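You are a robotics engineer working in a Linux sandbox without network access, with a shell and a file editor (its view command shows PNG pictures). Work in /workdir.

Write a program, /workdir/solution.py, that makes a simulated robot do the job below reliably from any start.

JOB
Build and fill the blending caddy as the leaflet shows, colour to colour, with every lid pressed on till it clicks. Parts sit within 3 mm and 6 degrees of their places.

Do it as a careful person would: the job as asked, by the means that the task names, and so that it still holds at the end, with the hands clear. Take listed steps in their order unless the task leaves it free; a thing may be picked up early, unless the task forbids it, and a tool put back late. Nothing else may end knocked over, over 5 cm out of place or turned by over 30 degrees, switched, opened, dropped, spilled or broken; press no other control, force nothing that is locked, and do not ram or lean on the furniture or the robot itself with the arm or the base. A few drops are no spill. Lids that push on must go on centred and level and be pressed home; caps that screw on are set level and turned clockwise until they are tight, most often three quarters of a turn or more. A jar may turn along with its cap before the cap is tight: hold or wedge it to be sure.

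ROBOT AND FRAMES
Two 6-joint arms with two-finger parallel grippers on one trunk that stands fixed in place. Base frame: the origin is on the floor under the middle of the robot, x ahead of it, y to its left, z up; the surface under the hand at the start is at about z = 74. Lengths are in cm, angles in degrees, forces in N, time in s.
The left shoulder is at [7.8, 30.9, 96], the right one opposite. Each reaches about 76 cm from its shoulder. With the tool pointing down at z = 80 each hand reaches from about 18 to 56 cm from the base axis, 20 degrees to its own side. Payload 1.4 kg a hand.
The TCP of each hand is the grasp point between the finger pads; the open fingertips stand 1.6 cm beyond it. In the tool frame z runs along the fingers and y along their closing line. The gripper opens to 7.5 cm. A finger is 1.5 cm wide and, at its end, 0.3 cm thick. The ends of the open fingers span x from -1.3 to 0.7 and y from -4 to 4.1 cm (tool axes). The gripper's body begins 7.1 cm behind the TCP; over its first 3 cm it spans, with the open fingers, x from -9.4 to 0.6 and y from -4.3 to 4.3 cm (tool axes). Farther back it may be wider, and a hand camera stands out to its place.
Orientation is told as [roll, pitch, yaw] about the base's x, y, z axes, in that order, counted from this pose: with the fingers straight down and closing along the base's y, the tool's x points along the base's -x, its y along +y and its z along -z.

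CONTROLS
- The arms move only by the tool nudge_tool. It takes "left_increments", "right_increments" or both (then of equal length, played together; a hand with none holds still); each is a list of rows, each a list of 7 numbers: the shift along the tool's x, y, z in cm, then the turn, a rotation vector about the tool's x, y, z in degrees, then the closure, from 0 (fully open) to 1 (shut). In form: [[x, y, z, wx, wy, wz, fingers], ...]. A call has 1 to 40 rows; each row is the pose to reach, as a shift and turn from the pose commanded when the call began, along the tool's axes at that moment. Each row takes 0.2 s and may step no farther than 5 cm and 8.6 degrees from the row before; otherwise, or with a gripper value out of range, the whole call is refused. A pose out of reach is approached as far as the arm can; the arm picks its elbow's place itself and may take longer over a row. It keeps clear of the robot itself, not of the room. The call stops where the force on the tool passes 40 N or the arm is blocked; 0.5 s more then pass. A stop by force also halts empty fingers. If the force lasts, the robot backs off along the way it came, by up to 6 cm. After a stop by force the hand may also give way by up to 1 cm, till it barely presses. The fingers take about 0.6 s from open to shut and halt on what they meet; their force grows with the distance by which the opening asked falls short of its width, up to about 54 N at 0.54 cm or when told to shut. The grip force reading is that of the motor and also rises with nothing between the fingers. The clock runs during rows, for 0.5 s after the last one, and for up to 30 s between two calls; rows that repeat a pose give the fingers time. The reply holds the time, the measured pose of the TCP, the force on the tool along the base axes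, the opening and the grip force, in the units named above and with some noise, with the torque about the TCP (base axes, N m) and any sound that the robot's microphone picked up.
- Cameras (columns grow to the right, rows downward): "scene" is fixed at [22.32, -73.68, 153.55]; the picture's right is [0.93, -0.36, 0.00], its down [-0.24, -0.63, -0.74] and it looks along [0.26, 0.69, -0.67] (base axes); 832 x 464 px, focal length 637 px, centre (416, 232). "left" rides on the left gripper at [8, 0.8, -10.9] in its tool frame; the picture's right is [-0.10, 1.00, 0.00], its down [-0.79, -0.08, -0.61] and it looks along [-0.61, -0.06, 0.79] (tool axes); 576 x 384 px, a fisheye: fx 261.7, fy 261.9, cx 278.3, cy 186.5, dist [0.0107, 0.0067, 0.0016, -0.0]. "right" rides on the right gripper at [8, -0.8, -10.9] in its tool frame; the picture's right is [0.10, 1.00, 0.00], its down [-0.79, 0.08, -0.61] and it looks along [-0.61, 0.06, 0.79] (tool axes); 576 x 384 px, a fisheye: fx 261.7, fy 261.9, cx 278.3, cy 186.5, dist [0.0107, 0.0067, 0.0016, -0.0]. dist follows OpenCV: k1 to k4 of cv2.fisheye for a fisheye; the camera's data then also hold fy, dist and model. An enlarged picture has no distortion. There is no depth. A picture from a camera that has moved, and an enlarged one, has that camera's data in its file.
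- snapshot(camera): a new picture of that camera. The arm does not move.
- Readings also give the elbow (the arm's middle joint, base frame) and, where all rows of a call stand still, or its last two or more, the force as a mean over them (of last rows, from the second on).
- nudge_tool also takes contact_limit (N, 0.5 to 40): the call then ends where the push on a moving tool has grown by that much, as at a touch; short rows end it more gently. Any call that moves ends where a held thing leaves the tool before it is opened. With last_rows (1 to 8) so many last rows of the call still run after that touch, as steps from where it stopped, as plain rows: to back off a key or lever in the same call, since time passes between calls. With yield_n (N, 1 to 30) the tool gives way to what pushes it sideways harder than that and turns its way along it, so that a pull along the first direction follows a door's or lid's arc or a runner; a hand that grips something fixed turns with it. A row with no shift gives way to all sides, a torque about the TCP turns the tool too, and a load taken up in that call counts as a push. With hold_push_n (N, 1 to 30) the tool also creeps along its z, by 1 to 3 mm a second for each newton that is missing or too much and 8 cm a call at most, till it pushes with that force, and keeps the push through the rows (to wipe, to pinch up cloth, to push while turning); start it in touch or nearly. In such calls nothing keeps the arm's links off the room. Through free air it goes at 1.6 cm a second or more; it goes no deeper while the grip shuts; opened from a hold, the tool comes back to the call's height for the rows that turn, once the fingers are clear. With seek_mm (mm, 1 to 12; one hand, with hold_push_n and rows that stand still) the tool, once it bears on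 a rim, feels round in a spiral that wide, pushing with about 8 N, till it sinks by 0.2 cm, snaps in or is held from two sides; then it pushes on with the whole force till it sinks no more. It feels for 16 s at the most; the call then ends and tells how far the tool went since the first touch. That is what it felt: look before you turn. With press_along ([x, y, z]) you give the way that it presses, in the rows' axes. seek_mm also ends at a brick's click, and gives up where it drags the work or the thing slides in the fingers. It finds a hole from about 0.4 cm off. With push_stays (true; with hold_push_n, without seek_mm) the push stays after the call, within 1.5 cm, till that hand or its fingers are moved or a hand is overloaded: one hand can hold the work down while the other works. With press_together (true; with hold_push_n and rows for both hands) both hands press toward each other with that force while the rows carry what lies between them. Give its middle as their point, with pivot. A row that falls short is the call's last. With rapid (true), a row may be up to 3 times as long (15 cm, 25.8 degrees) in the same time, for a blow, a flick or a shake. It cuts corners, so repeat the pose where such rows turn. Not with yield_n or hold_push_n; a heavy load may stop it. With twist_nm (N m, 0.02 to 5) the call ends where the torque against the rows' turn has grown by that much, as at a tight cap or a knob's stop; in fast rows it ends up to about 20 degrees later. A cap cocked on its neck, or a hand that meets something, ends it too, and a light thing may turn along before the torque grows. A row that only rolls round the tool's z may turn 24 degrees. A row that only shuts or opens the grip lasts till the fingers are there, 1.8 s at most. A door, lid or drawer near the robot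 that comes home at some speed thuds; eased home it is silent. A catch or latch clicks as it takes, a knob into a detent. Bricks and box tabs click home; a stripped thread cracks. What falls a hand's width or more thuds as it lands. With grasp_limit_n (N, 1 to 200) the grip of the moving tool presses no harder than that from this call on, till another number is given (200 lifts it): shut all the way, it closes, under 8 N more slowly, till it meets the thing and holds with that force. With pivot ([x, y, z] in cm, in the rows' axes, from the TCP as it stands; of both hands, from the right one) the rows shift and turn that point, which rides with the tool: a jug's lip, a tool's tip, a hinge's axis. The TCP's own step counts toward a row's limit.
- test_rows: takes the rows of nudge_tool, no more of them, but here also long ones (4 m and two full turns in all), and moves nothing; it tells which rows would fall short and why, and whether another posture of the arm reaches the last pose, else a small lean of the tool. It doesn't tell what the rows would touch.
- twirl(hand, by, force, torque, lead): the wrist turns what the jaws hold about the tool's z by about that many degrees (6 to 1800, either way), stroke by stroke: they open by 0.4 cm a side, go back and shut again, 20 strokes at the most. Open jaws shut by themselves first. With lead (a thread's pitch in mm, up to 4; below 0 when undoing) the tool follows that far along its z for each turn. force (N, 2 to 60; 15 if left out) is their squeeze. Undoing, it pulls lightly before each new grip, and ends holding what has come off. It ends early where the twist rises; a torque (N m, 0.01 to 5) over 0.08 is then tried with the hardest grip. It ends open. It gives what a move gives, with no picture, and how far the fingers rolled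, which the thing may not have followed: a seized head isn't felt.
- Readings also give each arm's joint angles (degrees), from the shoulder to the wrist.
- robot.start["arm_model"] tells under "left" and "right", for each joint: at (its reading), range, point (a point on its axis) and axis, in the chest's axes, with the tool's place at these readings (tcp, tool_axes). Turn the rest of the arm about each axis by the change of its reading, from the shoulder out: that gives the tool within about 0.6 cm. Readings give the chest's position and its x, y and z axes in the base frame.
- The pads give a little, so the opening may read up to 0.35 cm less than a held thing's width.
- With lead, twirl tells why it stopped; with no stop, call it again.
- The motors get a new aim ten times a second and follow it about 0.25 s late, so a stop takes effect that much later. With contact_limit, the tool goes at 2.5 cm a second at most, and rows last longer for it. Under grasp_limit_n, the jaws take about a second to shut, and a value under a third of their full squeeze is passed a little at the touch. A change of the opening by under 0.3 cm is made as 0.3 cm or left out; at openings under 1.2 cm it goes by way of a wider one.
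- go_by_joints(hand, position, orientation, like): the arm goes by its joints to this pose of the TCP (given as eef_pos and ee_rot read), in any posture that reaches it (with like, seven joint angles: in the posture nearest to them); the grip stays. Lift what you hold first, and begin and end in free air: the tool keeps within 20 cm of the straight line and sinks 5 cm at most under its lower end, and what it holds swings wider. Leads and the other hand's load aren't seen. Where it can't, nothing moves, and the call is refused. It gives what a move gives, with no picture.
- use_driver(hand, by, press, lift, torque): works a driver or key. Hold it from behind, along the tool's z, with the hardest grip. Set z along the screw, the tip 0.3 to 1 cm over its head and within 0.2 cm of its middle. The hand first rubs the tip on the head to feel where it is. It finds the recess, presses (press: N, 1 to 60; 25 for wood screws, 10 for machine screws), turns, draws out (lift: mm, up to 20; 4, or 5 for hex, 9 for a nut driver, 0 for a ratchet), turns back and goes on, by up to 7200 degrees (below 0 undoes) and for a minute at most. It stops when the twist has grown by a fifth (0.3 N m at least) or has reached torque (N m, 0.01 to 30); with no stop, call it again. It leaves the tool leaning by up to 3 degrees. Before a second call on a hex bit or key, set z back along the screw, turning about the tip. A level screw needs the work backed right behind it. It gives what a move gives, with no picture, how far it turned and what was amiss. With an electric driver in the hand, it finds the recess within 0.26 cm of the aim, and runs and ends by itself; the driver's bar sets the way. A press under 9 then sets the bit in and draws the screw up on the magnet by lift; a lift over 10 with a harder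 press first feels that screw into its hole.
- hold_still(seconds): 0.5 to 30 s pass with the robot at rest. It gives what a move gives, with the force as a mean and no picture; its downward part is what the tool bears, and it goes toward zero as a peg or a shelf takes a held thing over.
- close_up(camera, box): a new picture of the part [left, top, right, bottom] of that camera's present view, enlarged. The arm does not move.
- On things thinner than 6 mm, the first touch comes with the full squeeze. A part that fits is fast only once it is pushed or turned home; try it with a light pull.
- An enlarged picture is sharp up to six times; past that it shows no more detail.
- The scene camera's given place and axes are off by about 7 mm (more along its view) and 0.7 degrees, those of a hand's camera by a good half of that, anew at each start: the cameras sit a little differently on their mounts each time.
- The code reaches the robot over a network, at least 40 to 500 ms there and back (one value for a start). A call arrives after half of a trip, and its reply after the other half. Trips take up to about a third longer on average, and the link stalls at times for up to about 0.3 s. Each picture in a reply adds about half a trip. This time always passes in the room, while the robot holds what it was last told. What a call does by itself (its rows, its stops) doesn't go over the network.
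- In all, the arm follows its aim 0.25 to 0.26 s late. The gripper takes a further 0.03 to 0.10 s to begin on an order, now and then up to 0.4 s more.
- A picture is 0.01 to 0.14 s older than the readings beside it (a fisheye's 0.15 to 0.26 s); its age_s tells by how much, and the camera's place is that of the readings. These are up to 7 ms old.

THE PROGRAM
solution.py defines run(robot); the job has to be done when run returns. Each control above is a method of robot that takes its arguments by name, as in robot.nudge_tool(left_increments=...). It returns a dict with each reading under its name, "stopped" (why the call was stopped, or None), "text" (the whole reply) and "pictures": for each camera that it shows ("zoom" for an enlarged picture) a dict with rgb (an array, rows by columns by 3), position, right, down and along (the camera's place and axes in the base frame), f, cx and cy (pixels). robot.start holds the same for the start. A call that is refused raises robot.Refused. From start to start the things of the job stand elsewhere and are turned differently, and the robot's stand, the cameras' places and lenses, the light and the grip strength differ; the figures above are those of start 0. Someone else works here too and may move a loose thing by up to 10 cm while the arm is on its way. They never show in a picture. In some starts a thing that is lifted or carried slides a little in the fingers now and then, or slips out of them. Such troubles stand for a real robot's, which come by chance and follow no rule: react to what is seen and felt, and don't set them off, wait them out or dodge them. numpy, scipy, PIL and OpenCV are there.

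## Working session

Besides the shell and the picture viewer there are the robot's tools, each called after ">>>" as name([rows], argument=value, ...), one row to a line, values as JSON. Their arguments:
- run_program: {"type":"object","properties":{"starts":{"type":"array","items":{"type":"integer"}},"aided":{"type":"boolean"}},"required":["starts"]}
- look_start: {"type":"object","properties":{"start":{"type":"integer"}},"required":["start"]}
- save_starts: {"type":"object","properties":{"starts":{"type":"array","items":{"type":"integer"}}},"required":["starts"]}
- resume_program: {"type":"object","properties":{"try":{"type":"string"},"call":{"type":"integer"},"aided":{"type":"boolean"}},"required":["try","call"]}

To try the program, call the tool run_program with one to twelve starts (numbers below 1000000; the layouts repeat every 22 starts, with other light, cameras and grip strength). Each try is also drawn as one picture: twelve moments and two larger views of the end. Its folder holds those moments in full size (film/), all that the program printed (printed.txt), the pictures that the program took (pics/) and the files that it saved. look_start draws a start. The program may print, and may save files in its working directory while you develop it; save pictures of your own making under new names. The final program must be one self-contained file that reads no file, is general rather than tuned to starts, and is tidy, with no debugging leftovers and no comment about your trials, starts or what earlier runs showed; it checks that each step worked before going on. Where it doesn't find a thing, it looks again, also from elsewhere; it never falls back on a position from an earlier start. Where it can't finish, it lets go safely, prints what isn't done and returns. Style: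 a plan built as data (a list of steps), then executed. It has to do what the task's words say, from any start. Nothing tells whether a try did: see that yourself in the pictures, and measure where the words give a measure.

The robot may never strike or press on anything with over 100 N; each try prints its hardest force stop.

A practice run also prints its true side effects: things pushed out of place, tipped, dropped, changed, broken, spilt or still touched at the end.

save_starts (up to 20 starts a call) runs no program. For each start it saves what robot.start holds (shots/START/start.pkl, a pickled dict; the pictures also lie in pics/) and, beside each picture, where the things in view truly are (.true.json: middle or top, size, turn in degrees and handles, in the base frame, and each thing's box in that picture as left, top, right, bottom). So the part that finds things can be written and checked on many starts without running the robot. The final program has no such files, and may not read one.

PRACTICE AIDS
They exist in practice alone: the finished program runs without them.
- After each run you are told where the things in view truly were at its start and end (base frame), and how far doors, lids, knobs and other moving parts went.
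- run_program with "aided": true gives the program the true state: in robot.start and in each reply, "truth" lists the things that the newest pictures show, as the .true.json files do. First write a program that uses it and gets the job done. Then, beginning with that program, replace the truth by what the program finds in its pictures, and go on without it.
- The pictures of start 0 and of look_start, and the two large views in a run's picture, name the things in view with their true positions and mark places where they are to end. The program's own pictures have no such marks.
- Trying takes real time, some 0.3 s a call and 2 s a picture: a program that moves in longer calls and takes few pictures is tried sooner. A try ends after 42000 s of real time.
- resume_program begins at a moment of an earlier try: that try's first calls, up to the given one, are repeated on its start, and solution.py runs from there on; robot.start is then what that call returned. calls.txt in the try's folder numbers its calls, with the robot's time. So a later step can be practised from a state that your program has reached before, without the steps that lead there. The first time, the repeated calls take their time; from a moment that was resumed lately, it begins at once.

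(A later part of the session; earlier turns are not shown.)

>>> run_program(starts=[66,69,70,73,74,76,77,78,79,80,81,82])

```text
start 66: the program ran to its end; ended at 1531 s after 866 calls; force stops 0; side effects: none; picture: runs/030_start66/film.png
truly, at the start (base frame, cm): caddy base middle [52.0, 0.7, 75.0], turned -89.0 degrees; pink ink cube middle [50.4, 25.3, 75.9], turned 83.0 degrees; pink mini blender middle [56.5, -30.9, 80.0], turned -90.0 degrees; orange ink cube middle [41.2, 36.4, 75.9], turned 30.0 degrees; orange mini blender middle [56.5, -17.1, 80.0], turned -90.0 degrees; yellow ink cube middle [56.1, 32.3, 75.9], turned -114.0 degrees; yellow mini blender middle [56.5, -35.5, 80.0], turned -90.0 degrees; teal ink cube middle [37.5, 21.4, 75.9], turned -100.0 degrees; teal mini blender middle [56.5, -21.7, 80.0], turned -90.0 degrees; purple ink cube middle [47.5, 37.3, 75.9], turned 176.0 degrees; purple mini blender middle [56.5, -26.3, 80.0], turned -90.0 degrees; wooden upright middle [47.5, -20.3, 79.3], turned -90.0 degrees; wooden upright middle [47.5, -32.3, 79.3], turned -90.0 degrees; tool rail middle [39.2, -26.3, 76.2], turned -90.0 degrees; pink lid middle [52.8, 17.7, 75.4], turned 115.0 degrees; orange lid middle [43.3, 20.4, 75.4], turned 145.0 degrees
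truly, at the end (base frame, cm): caddy base middle [33.5, 1.7, 75.0], turned -87.0 degrees; pink ink cube middle [30.2, 9.9, 76.4], turned 93.0 degrees; pink mini blender middle [36.6, 10.4, 81.8], turned -14.0 degrees; orange ink cube middle [30.4, 5.6, 76.4], turned -87.0 degrees; orange mini blender middle [36.6, 6.2, 81.8], turned -65.0 degrees; yellow ink cube middle [30.7, 1.5, 76.4], turned -177.0 degrees; yellow mini blender middle [36.9, 1.9, 81.8], turned -41.0 degrees; teal ink cube middle [30.9, -2.7, 76.4], turned -177.0 degrees; teal mini blender middle [37.1, -2.2, 81.8], turned -58.0 degrees; purple ink cube middle [31.1, -6.9, 76.4], turned 93.0 degrees; purple mini blender middle [37.2, -6.6, 81.8], turned -73.0 degrees; wooden upright middle [37.5, -9.3, 79.1], turned -87.0 degrees; wooden upright middle [36.3, 13.0, 79.1], turned 93.0 degrees; tool rail middle [36.9, 1.9, 82.8], turned -87.0 degrees; pink lid middle [30.2, 9.9, 77.4], turned 93.0 degrees; orange lid middle [30.4, 5.6, 77.4], turned -177.0 degrees
Done: the caddy is built and filled.

start 69: the program ran to its end; ended at 1581 s after 880 calls; force stops 0; side effects: none; picture: runs/030_start69/film.png
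truly, at the start (base frame, cm): caddy base middle [50.3, 6.2, 75.0], turned 158.0 degrees; pink ink cube middle [43.2, 32.1, 75.9], turned -63.0 degrees; pink mini blender middle [55.0, -29.9, 80.0], turned -103.0 degrees; orange ink cube middle [41.0, 40.7, 75.9], turned -110.0 degrees; orange mini blender middle [58.1, -16.5, 80.0], turned -103.0 degrees; yellow ink cube middle [51.4, 47.1, 75.9], turned -3.0 degrees; yellow mini blender middle [53.9, -34.4, 80.0], turned -103.0 degrees; teal ink cube middle [50.6, 29.3, 75.9], turned 155.0 degrees; teal mini blender middle [57.0, -21.0, 80.0], turned -103.0 degrees; purple ink cube middle [54.8, 39.1, 75.9], turned -21.0 degrees; purple mini blender middle [56.0, -25.4, 80.0], turned -103.0 degrees; wooden upright middle [48.6, -17.6, 79.3], turned -103.0 degrees; wooden upright middle [45.9, -29.3, 79.3], turned -103.0 degrees; tool rail middle [39.1, -21.6, 76.2], turned -103.0 degrees; pink lid middle [35.8, 31.7, 75.4], turned 151.0 degrees; orange lid middle [50.3, 23.5, 75.4], turned 79.0 degrees
truly, at the end (base frame, cm): caddy base middle [40.0, 6.8, 75.0], turned 140.0 degrees; pink ink cube middle [48.4, 3.7, 76.4], turned -130.0 degrees; pink mini blender middle [44.4, -0.9, 81.8], turned -64.0 degrees; orange ink cube middle [45.1, 6.4, 76.4], turned -130.0 degrees; orange mini blender middle [41.2, 1.8, 81.8], turned -93.0 degrees; yellow ink cube middle [41.9, 9.1, 76.4], turned -40.0 degrees; yellow mini blender middle [37.9, 4.5, 81.8], turned -32.0 degrees; teal mini blender middle [34.8, 7.1, 81.8], turned -48.0 degrees; purple ink cube middle [35.5, 14.4, 76.4], turned -40.0 degrees; purple mini blender middle [31.5, 9.9, 81.8], turned -63.0 degrees; wooden upright middle [29.4, 11.5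, 79.1], turned -40.0 degrees; wooden upright middle [46.5, -2.9, 79.1], turned -40.0 degrees; tool rail middle [37.9, 4.4, 82.8], turned 140.0 degrees; pink lid middle [48.4, 3.7, 77.4], turned 50.0 degrees; orange lid middle [45.1, 6.4, 77.4], turned 50.0 degrees; yellow lid middle [41.9, 9.1, 77.4], turned -40.0 degrees
Sliding the base: stopped in row 5 (left hand): the force on the tool changed by as much as was asked; the commanded pose now lies on the row's line, as far along as the tool got.
Trying to stand the first upright in its slot: the first upright sits awry.
Done: the caddy is built and filled.

start 70: the program ran to its end; ended at 3656 s after 1491 calls; force stops 0; side effects: bc purple tool on the floor; picture: runs/030_start70/film.png
truly, at the start (base frame, cm): caddy base middle [49.6, -3.8, 75.0], turned -97.0 degrees; pink ink cube middle [51.5, 36.9, 75.9], turned -68.0 degrees; pink mini blender middle [57.3, -43.5, 80.0], turned -97.0 degrees; orange ink cube middle [38.5, 29.6, 75.9], turned -10.0 degrees; orange mini blender middle [59.1, -29.8, 80.0], turned -97.0 degrees; yellow ink cube middle [41.9, 15.4, 75.9], turned -113.0 degrees; yellow mini blender middle [56.7, -48.1, 80.0], turned -97.0 degrees; teal ink cube middle [44.5, 35.4, 75.9], turned -163.0 degrees; teal mini blender middle [58.5, -34.4, 80.0], turned -97.0 degrees; purple ink cube middle [34.5, 23.9, 75.5], turned 18.0 degrees; purple mini blender middle [57.9, -39.0, 80.0], turned -97.0 degrees; wooden upright middle [49.7, -31.9, 79.3], turned -97.0 degrees; wooden upright middle [48.2, -43.8, 79.3], turned -97.0 degrees; tool rail middle [40.7, -36.7, 76.2], turned -97.0 degrees; pink lid middle [54.1, 15.1, 75.4], turned -130.0 degrees; orange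 lid middle [37.0, 38.0, 75.1], turned 106.0 degrees
truly, at the end (base frame, cm): caddy base middle [33.2, -4.1, 75.0], turned -91.0 degrees; pink ink cube middle [30.4, 4.3, 76.4], turned -91.0 degrees; pink mini blender middle [36.9, 4.4, 81.8], turned -44.0 degrees; orange ink cube middle [30.4, 0.1, 76.4], turned -91.0 degrees; orange mini blender middle [36.7, 0.2, 81.8], turned -53.0 degrees; yellow ink cube middle [30.3, -4.1, 76.4], turned 179.0 degrees; yellow mini blender middle [36.5, -4.1, 81.8], turned -33.0 degrees; teal ink cube middle [30.1, -8.3, 76.4], turned 179.0 degrees; teal mini blender middle [36.4, -8.3, 81.8], turned -67.0 degrees; purple ink cube middle [30.1, -12.4, 76.4], turned -1.0 degrees; purple mini blender middle [15.2, -26.1, 1.1], turned 47.0 degrees; wooden upright middle [36.3, -15.4, 79.1], turned -91.0 degrees; wooden upright middle [36.8, 7.0, 79.1], turned -91.0 degrees; tool rail middle [36.6, -4.1, 82.8], turned 89.0 degrees; pink lid middle [30.4, 4.3, 77.4], turned 179.0 degrees; orange lid middle [30.4, 0.1, 77.4], turned -1.0 degrees
Trying to hang the purple blender in the rail: stopped in row 20 (right hand): the held thing left the tool; the commanded pose is now the measured one.
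Trying to hang the purple blender in the rail: the purple blender is not to be found.
Trying to hang the purple blender in the rail: the purple blender is not to be found.
Trying to hang the purple blender in the rail: the purple blender is not to be found.
Trying to hang the purple blender in the rail: the purple blender is not to be found.
Trying to hang the purple blender in the rail: the purple blender is not to be found.
Trying to hang the purple blender in the rail: the purple blender is not to be found.
Trying to hang the purple blender in the rail: the purple blender is not to be found.
Trying to hang the purple blender in the rail: the purple blender is not to be found.
Trying to hang the purple blender in the rail: the purple blender is not to be found.
Trying to hang the purple blender in the rail: the purple blender is not to be found.
Trying to hang the purple blender in the rail: the purple blender is not to be found.
Not done: hang the purple blender in the rail; look the caddy over

start 73: the program ran to its end; ended at 1370 s after 760 calls; force stops 0; side effects: none; picture: runs/030_start73/film.png
truly, at the start (base frame, cm): caddy base middle [47.3, 7.2, 75.0], turned -92.0 degrees; pink ink cube middle [53.3, 48.5, 75.8], turned 39.0 degrees; pink mini blender middle [52.5, -33.8, 80.0], turned -104.0 degrees; orange ink cube middle [36.6, 39.2, 75.9], turned 45.0 degrees; orange mini blender middle [56.0, -20.4, 80.0], turned -104.0 degrees; yellow ink cube middle [51.0, 38.3, 75.9], turned -86.0 degrees; yellow mini blender middle [51.4, -38.3, 80.0], turned -104.0 degrees; teal ink cube middle [30.9, 22.8, 75.8], turned 44.0 degrees; teal mini blender middle [54.8, -24.9, 80.0], turned -104.0 degrees; purple ink cube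 middle [28.0, 39.0, 75.0], turned -102.0 degrees; purple mini blender middle [53.7, -29.4, 80.0], turned -104.0 degrees; wooden upright middle [46.4, -21.3, 79.3], turned -104.0 degrees; wooden upright middle [43.5, -32.9, 79.3], turned -104.0 degrees; tool rail middle [36.9, -25.1, 76.2], turned -104.0 degrees; pink lid middle [54.3, 27.2, 75.4], turned -97.0 degrees; orange lid middle [43.5, 26.0, 75.4], turned -85.0 degrees
truly, at the end (base frame, cm): caddy base middle [32.2, 2.0, 75.0], turned -77.0 degrees; pink ink cube middle [27.5, 9.6, 76.4], turned -76.0 degrees; pink mini blender middle [33.6, 11.1, 81.8], turned -31.0 degrees; orange ink cube middle [28.4, 5.4, 76.4], turned -77.0 degrees; orange mini blender middle [34.6, 6.9, 81.8], turned -84.0 degrees; yellow ink cube middle [29.4, 1.3, 76.4], turned -167.0 degrees; yellow mini blender middle [35.6, 2.9, 81.8], turned -45.0 degrees; teal ink cube middle [30.3, -2.8, 76.4], turned -77.0 degrees; teal mini blender middle [36.5, -1.4, 81.8], turned -68.0 degrees; purple ink cube middle [31.3, -6.8, 76.4], turned 103.0 degrees; purple mini blender middle [37.5, -5.2, 81.8], turned -62.0 degrees; wooden upright middle [32.9, 13.7, 79.1], turned -77.0 degrees; wooden upright middle [38.0, -8.1, 79.1], turned -77.0 degrees; tool rail middle [35.5, 2.8, 82.8], turned -77.0 degrees; pink lid middle [27.5, 9.6, 77.4], turned -76.0 degrees; orange lid middle [28.4, 5.4, 77.4], turned -167.0 degrees
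Done: the caddy is built and filled.

start 74: the program ran to its end; ended at 2108 s after 1133 calls; force stops 1, the hardest at 87 N; side effects: none; picture: runs/030_start74/film.png
truly, at the start (base frame, cm): caddy base middle [39.8, -1.9, 75.0], turned -164.0 degrees; pink ink cube middle [34.7, 43.4, 75.7], turned -24.0 degrees; pink mini blender middle [45.8, -36.7, 80.0], turned -105.0 degrees; orange ink cube middle [26.9, 38.7, 75.9], turned -66.0 degrees; orange mini blender middle [49.4, -23.3, 80.0], turned -105.0 degrees; yellow ink cube middle [39.8, 40.5, 75.9], turned 89.0 degrees; yellow mini blender middle [44.6, -41.1, 80.0], turned -105.0 degrees; teal ink cube middle [29.9, 21.1, 75.9], turned -96.0 degrees; teal mini blender middle [48.2, -27.8, 80.0], turned -105.0 degrees; purple ink cube middle [28.6, 29.5, 75.9], turned 149.0 degrees; purple mini blender middle [47.0, -32.2, 80.0], turned -105.0 degrees; wooden upright middle [39.9, -24.1, 79.3], turned -105.0 degrees; wooden upright middle [36.7, -35.7, 79.3], turned -105.0 degrees; tool rail middle [30.3, -27.7, 76.2], turned -105.0 degrees; pink lid middle [47.1, 22.0, 75.4], turned -128.0 degrees; orange lid middle [39.4, 18.1, 75.4], turned 4.0 degrees
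truly, at the end (base frame, cm): caddy base middle [35.9, -3.5, 75.0], turned -161.0 degrees; pink ink cube middle [43.0, 1.9, 76.4], turned -161.0 degrees; pink mini blender middle [44.9, -3.9, 81.8], turned -79.0 degrees; orange ink cube middle [39.0, 0.5, 76.4], turned 109.0 degrees; orange mini blender middle [41.0, -5.2, 81.8], turned -64.0 degrees; yellow ink cube middle [34.9, -0.8, 76.4], turned 19.0 degrees; yellow mini blender middle [37.1, -6.5, 81.8], turned -87.0 degrees; teal ink cube middle [31.0, -2.1, 76.4], turned -161.0 degrees; teal mini blender middle [32.9, -7.9, 81.8], turned -65.0 degrees; purple ink cube middle [27.1, -3.5, 76.4], turned 19.0 degrees; purple mini blender middle [29.0, -9.3, 81.8], turned -57.0 degrees; wooden upright middle [26.4, -10.3, 79.1], turned 19.0 degrees; wooden upright middle [47.6, -3.0, 79.1], turned -161.0 degrees; tool rail middle [37.0, -6.6, 82.8], turned -161.0 degrees; pink lid middle [43.0, 1.9, 77.4], turned 110.0 degrees; orange lid middle [39.0, 0.5, 77.4], turned 19.0 degrees
Trying to set the purple ink cube in its pocket: stopped in row 6 (left hand): the held thing left the tool; the commanded pose is now the measured one.
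Trying to set the purple ink cube in its pocket: stopped in row 16 (right hand): the force on the tool passed its limit at 87 N (the readings are from after the stop); the commanded pose is now the measured one.
Trying to set the purple ink cube in its pocket: the purple cube has shifted in the hand.
Done: the caddy is built and filled.

start 76: the program ran to its end; ended at 1521 s after 801 calls; force stops 0; side effects: none; picture: runs/030_start76/film.png
truly, at the start (base frame, cm): caddy base middle [49.1, 1.7, 75.0], turned -102.0 degrees; pink ink cube middle [47.9, 24.6, 75.9], turned -100.0 degrees; pink mini blender middle [51.5, -30.9, 80.0], turned -90.0 degrees; orange ink cube middle [43.5, 39.1, 75.9], turned 94.0 degrees; orange mini blender middle [51.5, -17.1, 80.0], turned -90.0 degrees; yellow ink cube middle [53.7, 33.7, 75.9], turned -89.0 degrees; yellow mini blender middle [51.5, -35.5, 80.0], turned -90.0 degrees; teal ink cube middle [40.7, 21.4, 75.9], turned 101.0 degrees; teal mini blender middle [51.5, -21.7, 80.0], turned -90.0 degrees; purple ink cube middle [30.1, 35.2, 75.0], turned -87.0 degrees; purple mini blender middle [51.5, -26.3, 80.0], turned -90.0 degrees; wooden upright middle [42.5, -20.3, 79.3], turned -90.0 degrees; wooden upright middle [42.5, -32.3, 79.3], turned -90.0 degrees; tool rail middle [34.2, -26.3, 76.2], turned -90.0 degrees; pink lid middle [55.6, 19.7, 75.4], turned 126.0 degrees; orange lid middle [36.8, 26.7, 75.4], turned 173.0 degrees
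truly, at the end (base frame, cm): caddy base middle [31.1, 0.9, 75.0], turned -85.0 degrees; pink ink cube middle [27.5, 9.0, 76.4], turned -175.0 degrees; pink mini blender middle [33.7, 9.7, 81.8], turned -4.0 degrees; orange ink cube middle [27.9, 4.8, 76.4], turned 5.0 degrees; orange mini blender middle [34.1, 5.5, 81.8], turned -48.0 degrees; yellow ink cube middle [28.1, 0.7, 76.4], turned -175.0 degrees; yellow mini blender middle [34.4, 1.4, 81.8], turned -25.0 degrees; teal ink cube middle [28.5, -3.5, 76.4], turned 5.0 degrees; teal mini blender middle [34.6, -3.0, 81.8], turned -86.0 degrees; purple ink cube middle [28.9, -7.8, 76.4], turned -85.0 degrees; purple mini blender middle [35.1, -7.1, 81.8], turned -71.0 degrees; wooden upright middle [33.4, 12.3, 79.1], turned -85.0 degrees; wooden upright middle [35.3, -10.0, 79.1], turned -85.0 degrees; tool rail middle [34.4, 1.3, 82.8], turned -85.0 degrees; pink lid middle [27.5, 9.0, 77.4], turned 5.0 degrees; orange lid middle [27.9, 4.8, 77.4], turned 95.0 degrees
Done: the caddy is built and filled.

start 77: the program ran to its end; ended at 2150 s after 1087 calls; force stops 0; side effects: none; picture: runs/030_start77/film.png
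truly, at the start (base frame, cm): caddy base middle [49.7, 11.6, 75.0], turned -82.0 degrees; pink ink cube middle [43.0, 37.3, 75.9], turned -86.0 degrees; pink mini blender middle [52.2, -25.3, 80.0], turned -96.0 degrees; orange ink cube middle [31.3, 44.7, 75.9], turned 79.0 degrees; orange mini blender middle [53.5, -11.6, 80.0], turned -96.0 degrees; yellow ink cube middle [54.1, 39.2, 75.9], turned -117.0 degrees; yellow mini blender middle [51.7, -29.9, 80.0], turned -96.0 degrees; teal ink cube middle [35.7, 30.3, 75.9], turned -46.0 degrees; teal mini blender middle [53.1, -16.2, 80.0], turned -96.0 degrees; purple ink cube middle [36.5, 43.4, 75.9], turned 166.0 degrees; purple mini blender middle [52.6, -20.8, 80.0], turned -96.0 degrees; wooden upright middle [44.2, -13.9, 79.3], turned -96.0 degrees; wooden upright middle [43.1, -25.9, 79.3], turned -96.0 degrees; tool rail middle [35.4, -19.1, 76.2], turned -96.0 degrees; pink lid middle [33.8, 36.5, 75.4], turned 126.0 degrees; orange lid middle [30.3, 51.8, 75.2], turned -128.0 degrees
truly, at the end (base frame, cm): caddy base middle [31.0, 8.1, 75.0], turned -81.0 degrees; pink ink cube middle [26.8, 15.9, 76.4], turned -81.0 degrees; pink mini blender middle [33.0, 17.1, 81.8], turned -4.0 degrees; orange ink cube middle [27.5, 11.9, 76.4], turned 9.0 degrees; orange mini blender middle [33.7, 13.0, 81.8], turned -63.0 degrees; yellow ink cube middle [28.0, 7.7, 76.4], turned 99.0 degrees; yellow mini blender middle [34.4, 8.9, 81.8], turned -50.0 degrees; teal ink cube middle [28.8, 3.6, 76.4], turned -171.0 degrees; teal mini blender middle [35.0, 4.7, 81.8], turned -56.0 degrees; purple ink cube middle [29.4, -0.5, 76.4], turned 99.0 degrees; purple mini blender middle [35.6, 0.4, 81.8], turned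 -79.0 degrees; wooden upright middle [32.5, 19.7, 79.1], turned -81.0 degrees; wooden upright middle [36.0, -2.4, 79.1], turned -81.0 degrees; tool rail middle [34.3, 8.7, 82.8], turned -81.0 degrees; pink lid middle [26.8, 15.9, 77.4], turned 99.0 degrees; orange lid middle [27.5, 11.9, 77.4], turned 99.0 degrees
Trying to lay the rail on the uprights: the rail sits awry.
Trying to lay the rail on the uprights: the rail sits awry.
Trying to lay the rail on the uprights: the rail does not go in.
Trying to hang the pink blender in the rail: the pink blender has shifted in the hand.
Done: the caddy is built and filled.

start 78: the program ran to its end; ended at 1391 s after 824 calls; force stops 0; side effects: none; picture: runs/030_start78/film.png
truly, at the start (base frame, cm): caddy base middle [45.7, -6.8, 75.0], turned 174.0 degrees; pink ink cube middle [44.6, 35.5, 75.9], turned -75.0 degrees; pink mini blender middle [51.1, -41.0, 80.0], turned -104.0 degrees; orange ink cube middle [32.5, 29.5, 75.9], turned 146.0 degrees; orange mini blender middle [54.5, -27.6, 80.0], turned -104.0 degrees; yellow ink cube middle [55.9, 28.9, 75.9], turned 0.0 degrees; yellow mini blender middle [50.0, -45.4, 80.0], turned -104.0 degrees; teal ink cube middle [31.7, 12.0, 75.6], turned -42.0 degrees; teal mini blender middle [53.4, -32.1, 80.0], turned -104.0 degrees; purple ink cube middle [39.6, 28.5, 75.9], turned -70.0 degrees; purple mini blender middle [52.2, -36.5, 80.0], turned -104.0 degrees; wooden upright middle [45.0, -28.5, 79.3], turned -104.0 degrees; wooden upright middle [42.0, -40.1, 79.3], turned -104.0 degrees; tool rail middle [35.5, -32.3, 76.2], turned -104.0 degrees; pink lid middle [53.2, 13.7, 75.4], turned -65.0 degrees; orange lid middle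 [44.9, 15.8, 75.4], turned -85.0 degrees
truly, at the end (base frame, cm): caddy base middle [37.2, -4.9, 75.0], turned -167.0 degrees; pink ink cube middle [44.7, -0.2, 76.4], turned -167.0 degrees; pink mini blender middle [46.2, -6.0, 81.8], turned -52.0 degrees; orange ink cube middle [40.5, -1.1, 76.4], turned 103.0 degrees; orange mini blender middle [42.0, -7.1, 81.8], turned -68.0 degrees; yellow ink cube middle [36.4, -2.0, 76.4], turned -77.0 degrees; yellow mini blender middle [38.0, -7.9, 81.8], turned -52.0 degrees; teal ink cube middle [32.4, -3.0, 76.4], turned -77.0 degrees; teal mini blender middle [33.9, -9.0, 81.8], turned -67.0 degrees; purple ink cube middle [28.3, -4.0, 76.4], turned -167.0 degrees; purple mini blender middle [29.8, -9.8, 81.8], turned -67.0 degrees; wooden upright middle [48.8, -5.5, 79.1], turned -167.0 degrees; wooden upright middle [27.0, -10.6, 79.1], turned 13.0 degrees; tool rail middle [37.9, -8.0, 82.8], turned -167.0 degrees; pink lid middle [44.7, -0.2, 77.4], turned -167.0 degrees; orange lid middle [40.5, -1.1, 77.4], turned -167.0 degrees
Done: the caddy is built and filled.

start 79: the program ran to its end; ended at 1615 s after 856 calls; force stops 0; side effects: none; picture: runs/030_start79/film.png
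truly, at the start (base frame, cm): caddy base middle [37.4, 7.6, 75.0], turned 6.0 degrees; pink ink cube middle [37.4, 35.2, 75.9], turned 105.0 degrees; pink mini blender middle [47.3, -22.3, 80.0], turned -95.0 degrees; orange ink cube middle [23.9, 47.1, 75.6], turned 143.0 degrees; orange mini blender middle [48.5, -8.6, 80.0], turned -95.0 degrees; yellow ink cube middle [31.8, 50.4, 75.9], turned -111.0 degrees; yellow mini blender middle [46.9, -26.9, 80.0], turned -95.0 degrees; teal ink cube middle [25.9, 29.1, 75.9], turned 21.0 degrees; teal mini blender middle [48.1, -13.2, 80.0], turned -95.0 degrees; purple ink cube middle [37.3, 47.5, 75.9], turned 174.0 degrees; purple mini blender middle [47.7, -17.7, 80.0], turned -95.0 degrees; wooden upright middle [39.3, -10.9, 79.3], turned -95.0 degrees; wooden upright middle [38.2, -22.9, 79.3], turned -95.0 degrees; tool rail middle [30.5, -16.2, 76.2], turned -95.0 degrees; pink lid middle [46.3, 42.0, 75.4], turned -119.0 degrees; orange lid middle [40.0, 52.5, 75.3], turned -16.0 degrees
truly, at the end (base frame, cm): caddy base middle [36.4, 5.2, 75.0], turned -9.0 degrees; pink ink cube middle [27.7, 3.6, 76.4], turned -9.0 degrees; pink mini blender middle [28.8, 9.9, 81.8], turned -54.0 degrees; orange ink cube middle [31.8, 2.9, 76.4], turned 81.0 degrees; orange mini blender middle [32.8, 9.3, 81.8], turned -60.0 degrees; yellow ink cube middle [35.9, 2.3, 76.4], turned 171.0 degrees; yellow mini blender middle [36.9, 8.6, 81.8], turned -58.0 degrees; teal ink cube middle [40.2, 1.7, 76.4], turned -9.0 degrees; teal mini blender middle [41.2, 8.0, 81.8], turned -44.0 degrees; purple ink cube middle [44.3, 1.0, 76.4], turned 171.0 degrees; purple mini blender middle [45.3, 7.4, 81.8], turned -66.0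 degrees; wooden upright middle [48.0, 6.8, 79.1], turned -9.0 degrees; wooden upright middle [25.8, 10.2, 79.1], turned -9.0 degrees; tool rail middle [36.9, 8.5, 82.8], turned 171.0 degrees; pink lid middle [27.7, 3.6, 77.4], turned 172.0 degrees; orange lid middle [31.8, 2.9, 77.4], turned -99.0 degrees
Done: the caddy is built and filled.

start 80: the program ran to its end; ended at 1352 s after 802 calls; force stops 0; side effects: none; picture: runs/030_start80/film.png
truly, at the start (base frame, cm): caddy base middle [44.3, 12.6, 75.0], turned -88.0 degrees; pink ink cube middle [43.0, 37.3, 75.9], turned -86.0 degrees; pink mini blender middle [49.2, -26.5, 80.0], turned -109.0 degrees; orange ink cube middle [28.5, 42.7, 75.0], turned 134.0 degrees; orange mini blender middle [53.6, -13.4, 80.0], turned -109.0 degrees; yellow ink cube middle [50.0, 37.1, 75.9], turned 23.0 degrees; yellow mini blender middle [47.7, -30.8, 80.0], turned -109.0 degrees; teal ink cube middle [37.1, 32.0, 75.9], turned 118.0 degrees; teal mini blender middle [52.2, -17.7, 80.0], turned -109.0 degrees; purple ink cube middle [36.3, 43.1, 75.9], turned 59.0 degrees; purple mini blender middle [50.7, -22.1, 80.0], turned -109.0 degrees; wooden upright middle [44.1, -13.5, 79.3], turned -109.0 degrees; wooden upright middle [40.2, -24.9, 79.3], turned -109.0 degrees; tool rail middle [34.3, -16.6, 76.2], turned -109.0 degrees; pink lid middle [48.6, 29.0, 75.4], turned 19.0 degrees; orange lid middle [43.0, 31.3, 75.4], turned -87.0 degrees
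truly, at the end (base frame, cm): caddy base middle [30.1, 10.1, 75.0], turned -78.0 degrees; pink ink cube middle [25.6, 17.7, 76.4], turned -78.0 degrees; pink mini blender middle [31.7, 19.2, 81.8], turned -25.0 degrees; orange ink cube middle [26.5, 13.7, 76.4], turned 101.0 degrees; orange mini blender middle [32.5, 15.0, 81.8], turned -65.0 degrees; yellow ink cube middle [27.2, 9.5, 76.4], turned -78.0 degrees; yellow mini blender middle [33.4, 10.9, 81.8], turned -51.0 degrees; teal ink cube middle [28.2, 5.3, 76.4], turned 12.0 degrees; teal mini blender middle [34.1, 6.8, 81.8], turned -64.0 degrees; purple ink cube middle [28.9, 1.3, 76.4], turned -78.0 degrees; purple mini blender middle [34.9, 2.5, 81.8], turned -101.0 degrees; wooden upright middle [35.6, -0.2, 79.1], turned -79.0 degrees; wooden upright middle [31.1, 21.8, 79.1], turned -78.0 degrees; tool rail middle [33.4, 10.8, 82.8], turned -79.0 degrees; pink lid middle [25.6, 17.7, 77.4], turned 11.0 degrees; orange lid middle [26.5, 13.7, 77.4], turned -168.0 degrees
Done: the caddy is built and filled.

start 81: the program ran to its end; ended at 1681 s after 814 calls; force stops 0; side effects: none; picture: runs/030_start81/film.png
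truly, at the start (base frame, cm): caddy base middle [46.4, 6.8, 75.0], turned -85.0 degrees; pink ink cube middle [43.1, 31.8, 75.9], turned -82.0 degrees; pink mini blender middle [51.4, -25.6, 80.0], turned -91.0 degrees; orange ink cube middle [35.6, 38.3, 75.9], turned 68.0 degrees; orange mini blender middle [51.6, -11.8, 80.0], turned -91.0 degrees; yellow ink cube middle [51.8, 32.3, 75.9], turned -30.0 degrees; yellow mini blender middle [51.3, -30.2, 80.0], turned -91.0 degrees; teal ink cube middle [38.4, 25.0, 75.9], turned 4.0 degrees; teal mini blender middle [51.5, -16.4, 80.0], turned -91.0 degrees; purple ink cube middle [29.1, 42.5, 75.6], turned 46.0 degrees; purple mini blender middle [51.4, -21.0, 80.0], turned -91.0 degrees; wooden upright middle [42.6, -14.8, 79.3], turned -91.0 degrees; wooden upright middle [42.3, -26.8, 79.3], turned -91.0 degrees; tool rail middle [34.1, -20.7, 76.2], turned -91.0 degrees; pink lid middle [53.9, 24.3, 75.4], turned -147.0 degrees; orange lid middle [43.5, 25.8, 75.4], turned -83.0 degrees
truly, at the end (base frame, cm): caddy base middle [29.3, 6.6, 75.0], turned -84.0 degrees; pink ink cube middle [25.5, 14.6, 76.4], turned -84.0 degrees; pink mini blender middle [31.8, 15.4, 81.8], turned -47.0 degrees; orange ink cube middle [26.0, 10.4, 76.4], turned 5.0 degrees; orange mini blender middle [32.3, 11.3, 81.8], turned -57.0 degrees; yellow ink cube middle [26.5, 6.3, 76.4], turned -84.0 degrees; yellow mini blender middle [32.6, 7.0, 81.8], turned -40.0 degrees; teal ink cube middle [26.8, 2.1, 76.4], turned -84.0 degrees; teal mini blender middle [33.1, 2.9, 81.8], turned -64.0 degrees; purple ink cube middle [27.3, -2.1, 76.4], turned 6.0 degrees; purple mini blender middle [33.4, -1.4, 81.8], turned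 -55.0 degrees; wooden upright middle [33.8, -4.2, 79.1], turned -84.0 degrees; wooden upright middle [31.5, 18.1, 79.1], turned -84.0 degrees; tool rail middle [32.6, 7.0, 82.8], turned -84.0 degrees; pink lid middle [25.5, 14.6, 77.4], turned -175.0 degrees; orange lid middle [26.0, 10.4, 77.4], turned -174.0 degrees
Done: the caddy is built and filled.

start 82: the program ran to its end; ended at 1498 s after 898 calls; force stops 0; side effects: none; picture: runs/030_start82/film.png
truly, at the start (base frame, cm): caddy base middle [50.9, 5.5, 75.0], turned 38.0 degrees; pink ink cube middle [59.3, 32.4, 75.9], turned -48.0 degrees; pink mini blender middle [56.9, -31.5, 80.0], turned -106.0 degrees; orange ink cube middle [36.2, 40.1, 75.7], turned 133.0 degrees; orange mini blender middle [60.6, -18.2, 80.0], turned -106.0 degrees; yellow ink cube middle [57.5, 38.8, 75.9], turned -82.0 degrees; yellow mini blender middle [55.7, -35.9, 80.0], turned -106.0 degrees; teal ink cube middle [50.1, 32.2, 75.9], turned -4.0 degrees; teal mini blender middle [59.4, -22.6, 80.0], turned -106.0 degrees; purple ink cube middle [42.2, 36.6, 75.9], turned -174.0 degrees; purple mini blender middle [58.1, -27.1, 80.0], turned -106.0 degrees; wooden upright middle [51.1, -18.9, 79.3], turned -106.0 degrees; wooden upright middle [47.9, -30.4, 79.3], turned -106.0 degrees; tool rail middle [41.5, -22.4, 76.2], turned -106.0 degrees; pink lid middle [58.7, 26.8, 75.4], turned -89.0 degrees; orange lid middle [50.7, 26.1, 75.4], turned -81.0 degrees
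truly, at the end (base frame, cm): caddy base middle [38.1, 1.4, 75.0], turned 56.0 degrees; pink ink cube middle [35.9, -7.3, 76.4], turned -124.0 degrees; pink mini blender middle [30.8, -3.7, 81.8], turned -51.0 degrees; orange ink cube middle [38.2, -3.8, 76.4], turned 146.0 degrees; orange mini blender middle [32.9, -0.2, 81.8], turned -80.0 degrees; yellow ink cube middle [40.5, -0.3, 76.4], turned -124.0 degrees; yellow mini blender middle [35.3, 3.2, 81.8], turned -73.0 degrees; teal ink cube middle [42.8, 3.2, 76.4], turned -34.0 degrees; teal mini blender middle [37.6, 6.8, 81.8], turned -73.0 degrees; purple ink cube middle [45.2, 6.8, 76.4], turned 146.0 degrees; purple mini blender middle [39.9, 10.4, 81.8], turned -42.0 degrees; wooden upright middle [29.1, -6.1, 79.1], turned -124.0 degrees; wooden upright middle [41.5, 12.5, 79.1], turned -124.0 degrees; tool rail middle [35.3, 3.3, 82.8], turned -123.0 degrees; pink lid middle [35.9, -7.3, 77.4], turned -123.0 degrees; orange lid middle [38.2, -3.8, 77.4], turned -123.0 degrees
Trying to press the orange lid on: the orange lid is not where it was.
Done: the caddy is built and filled.
```

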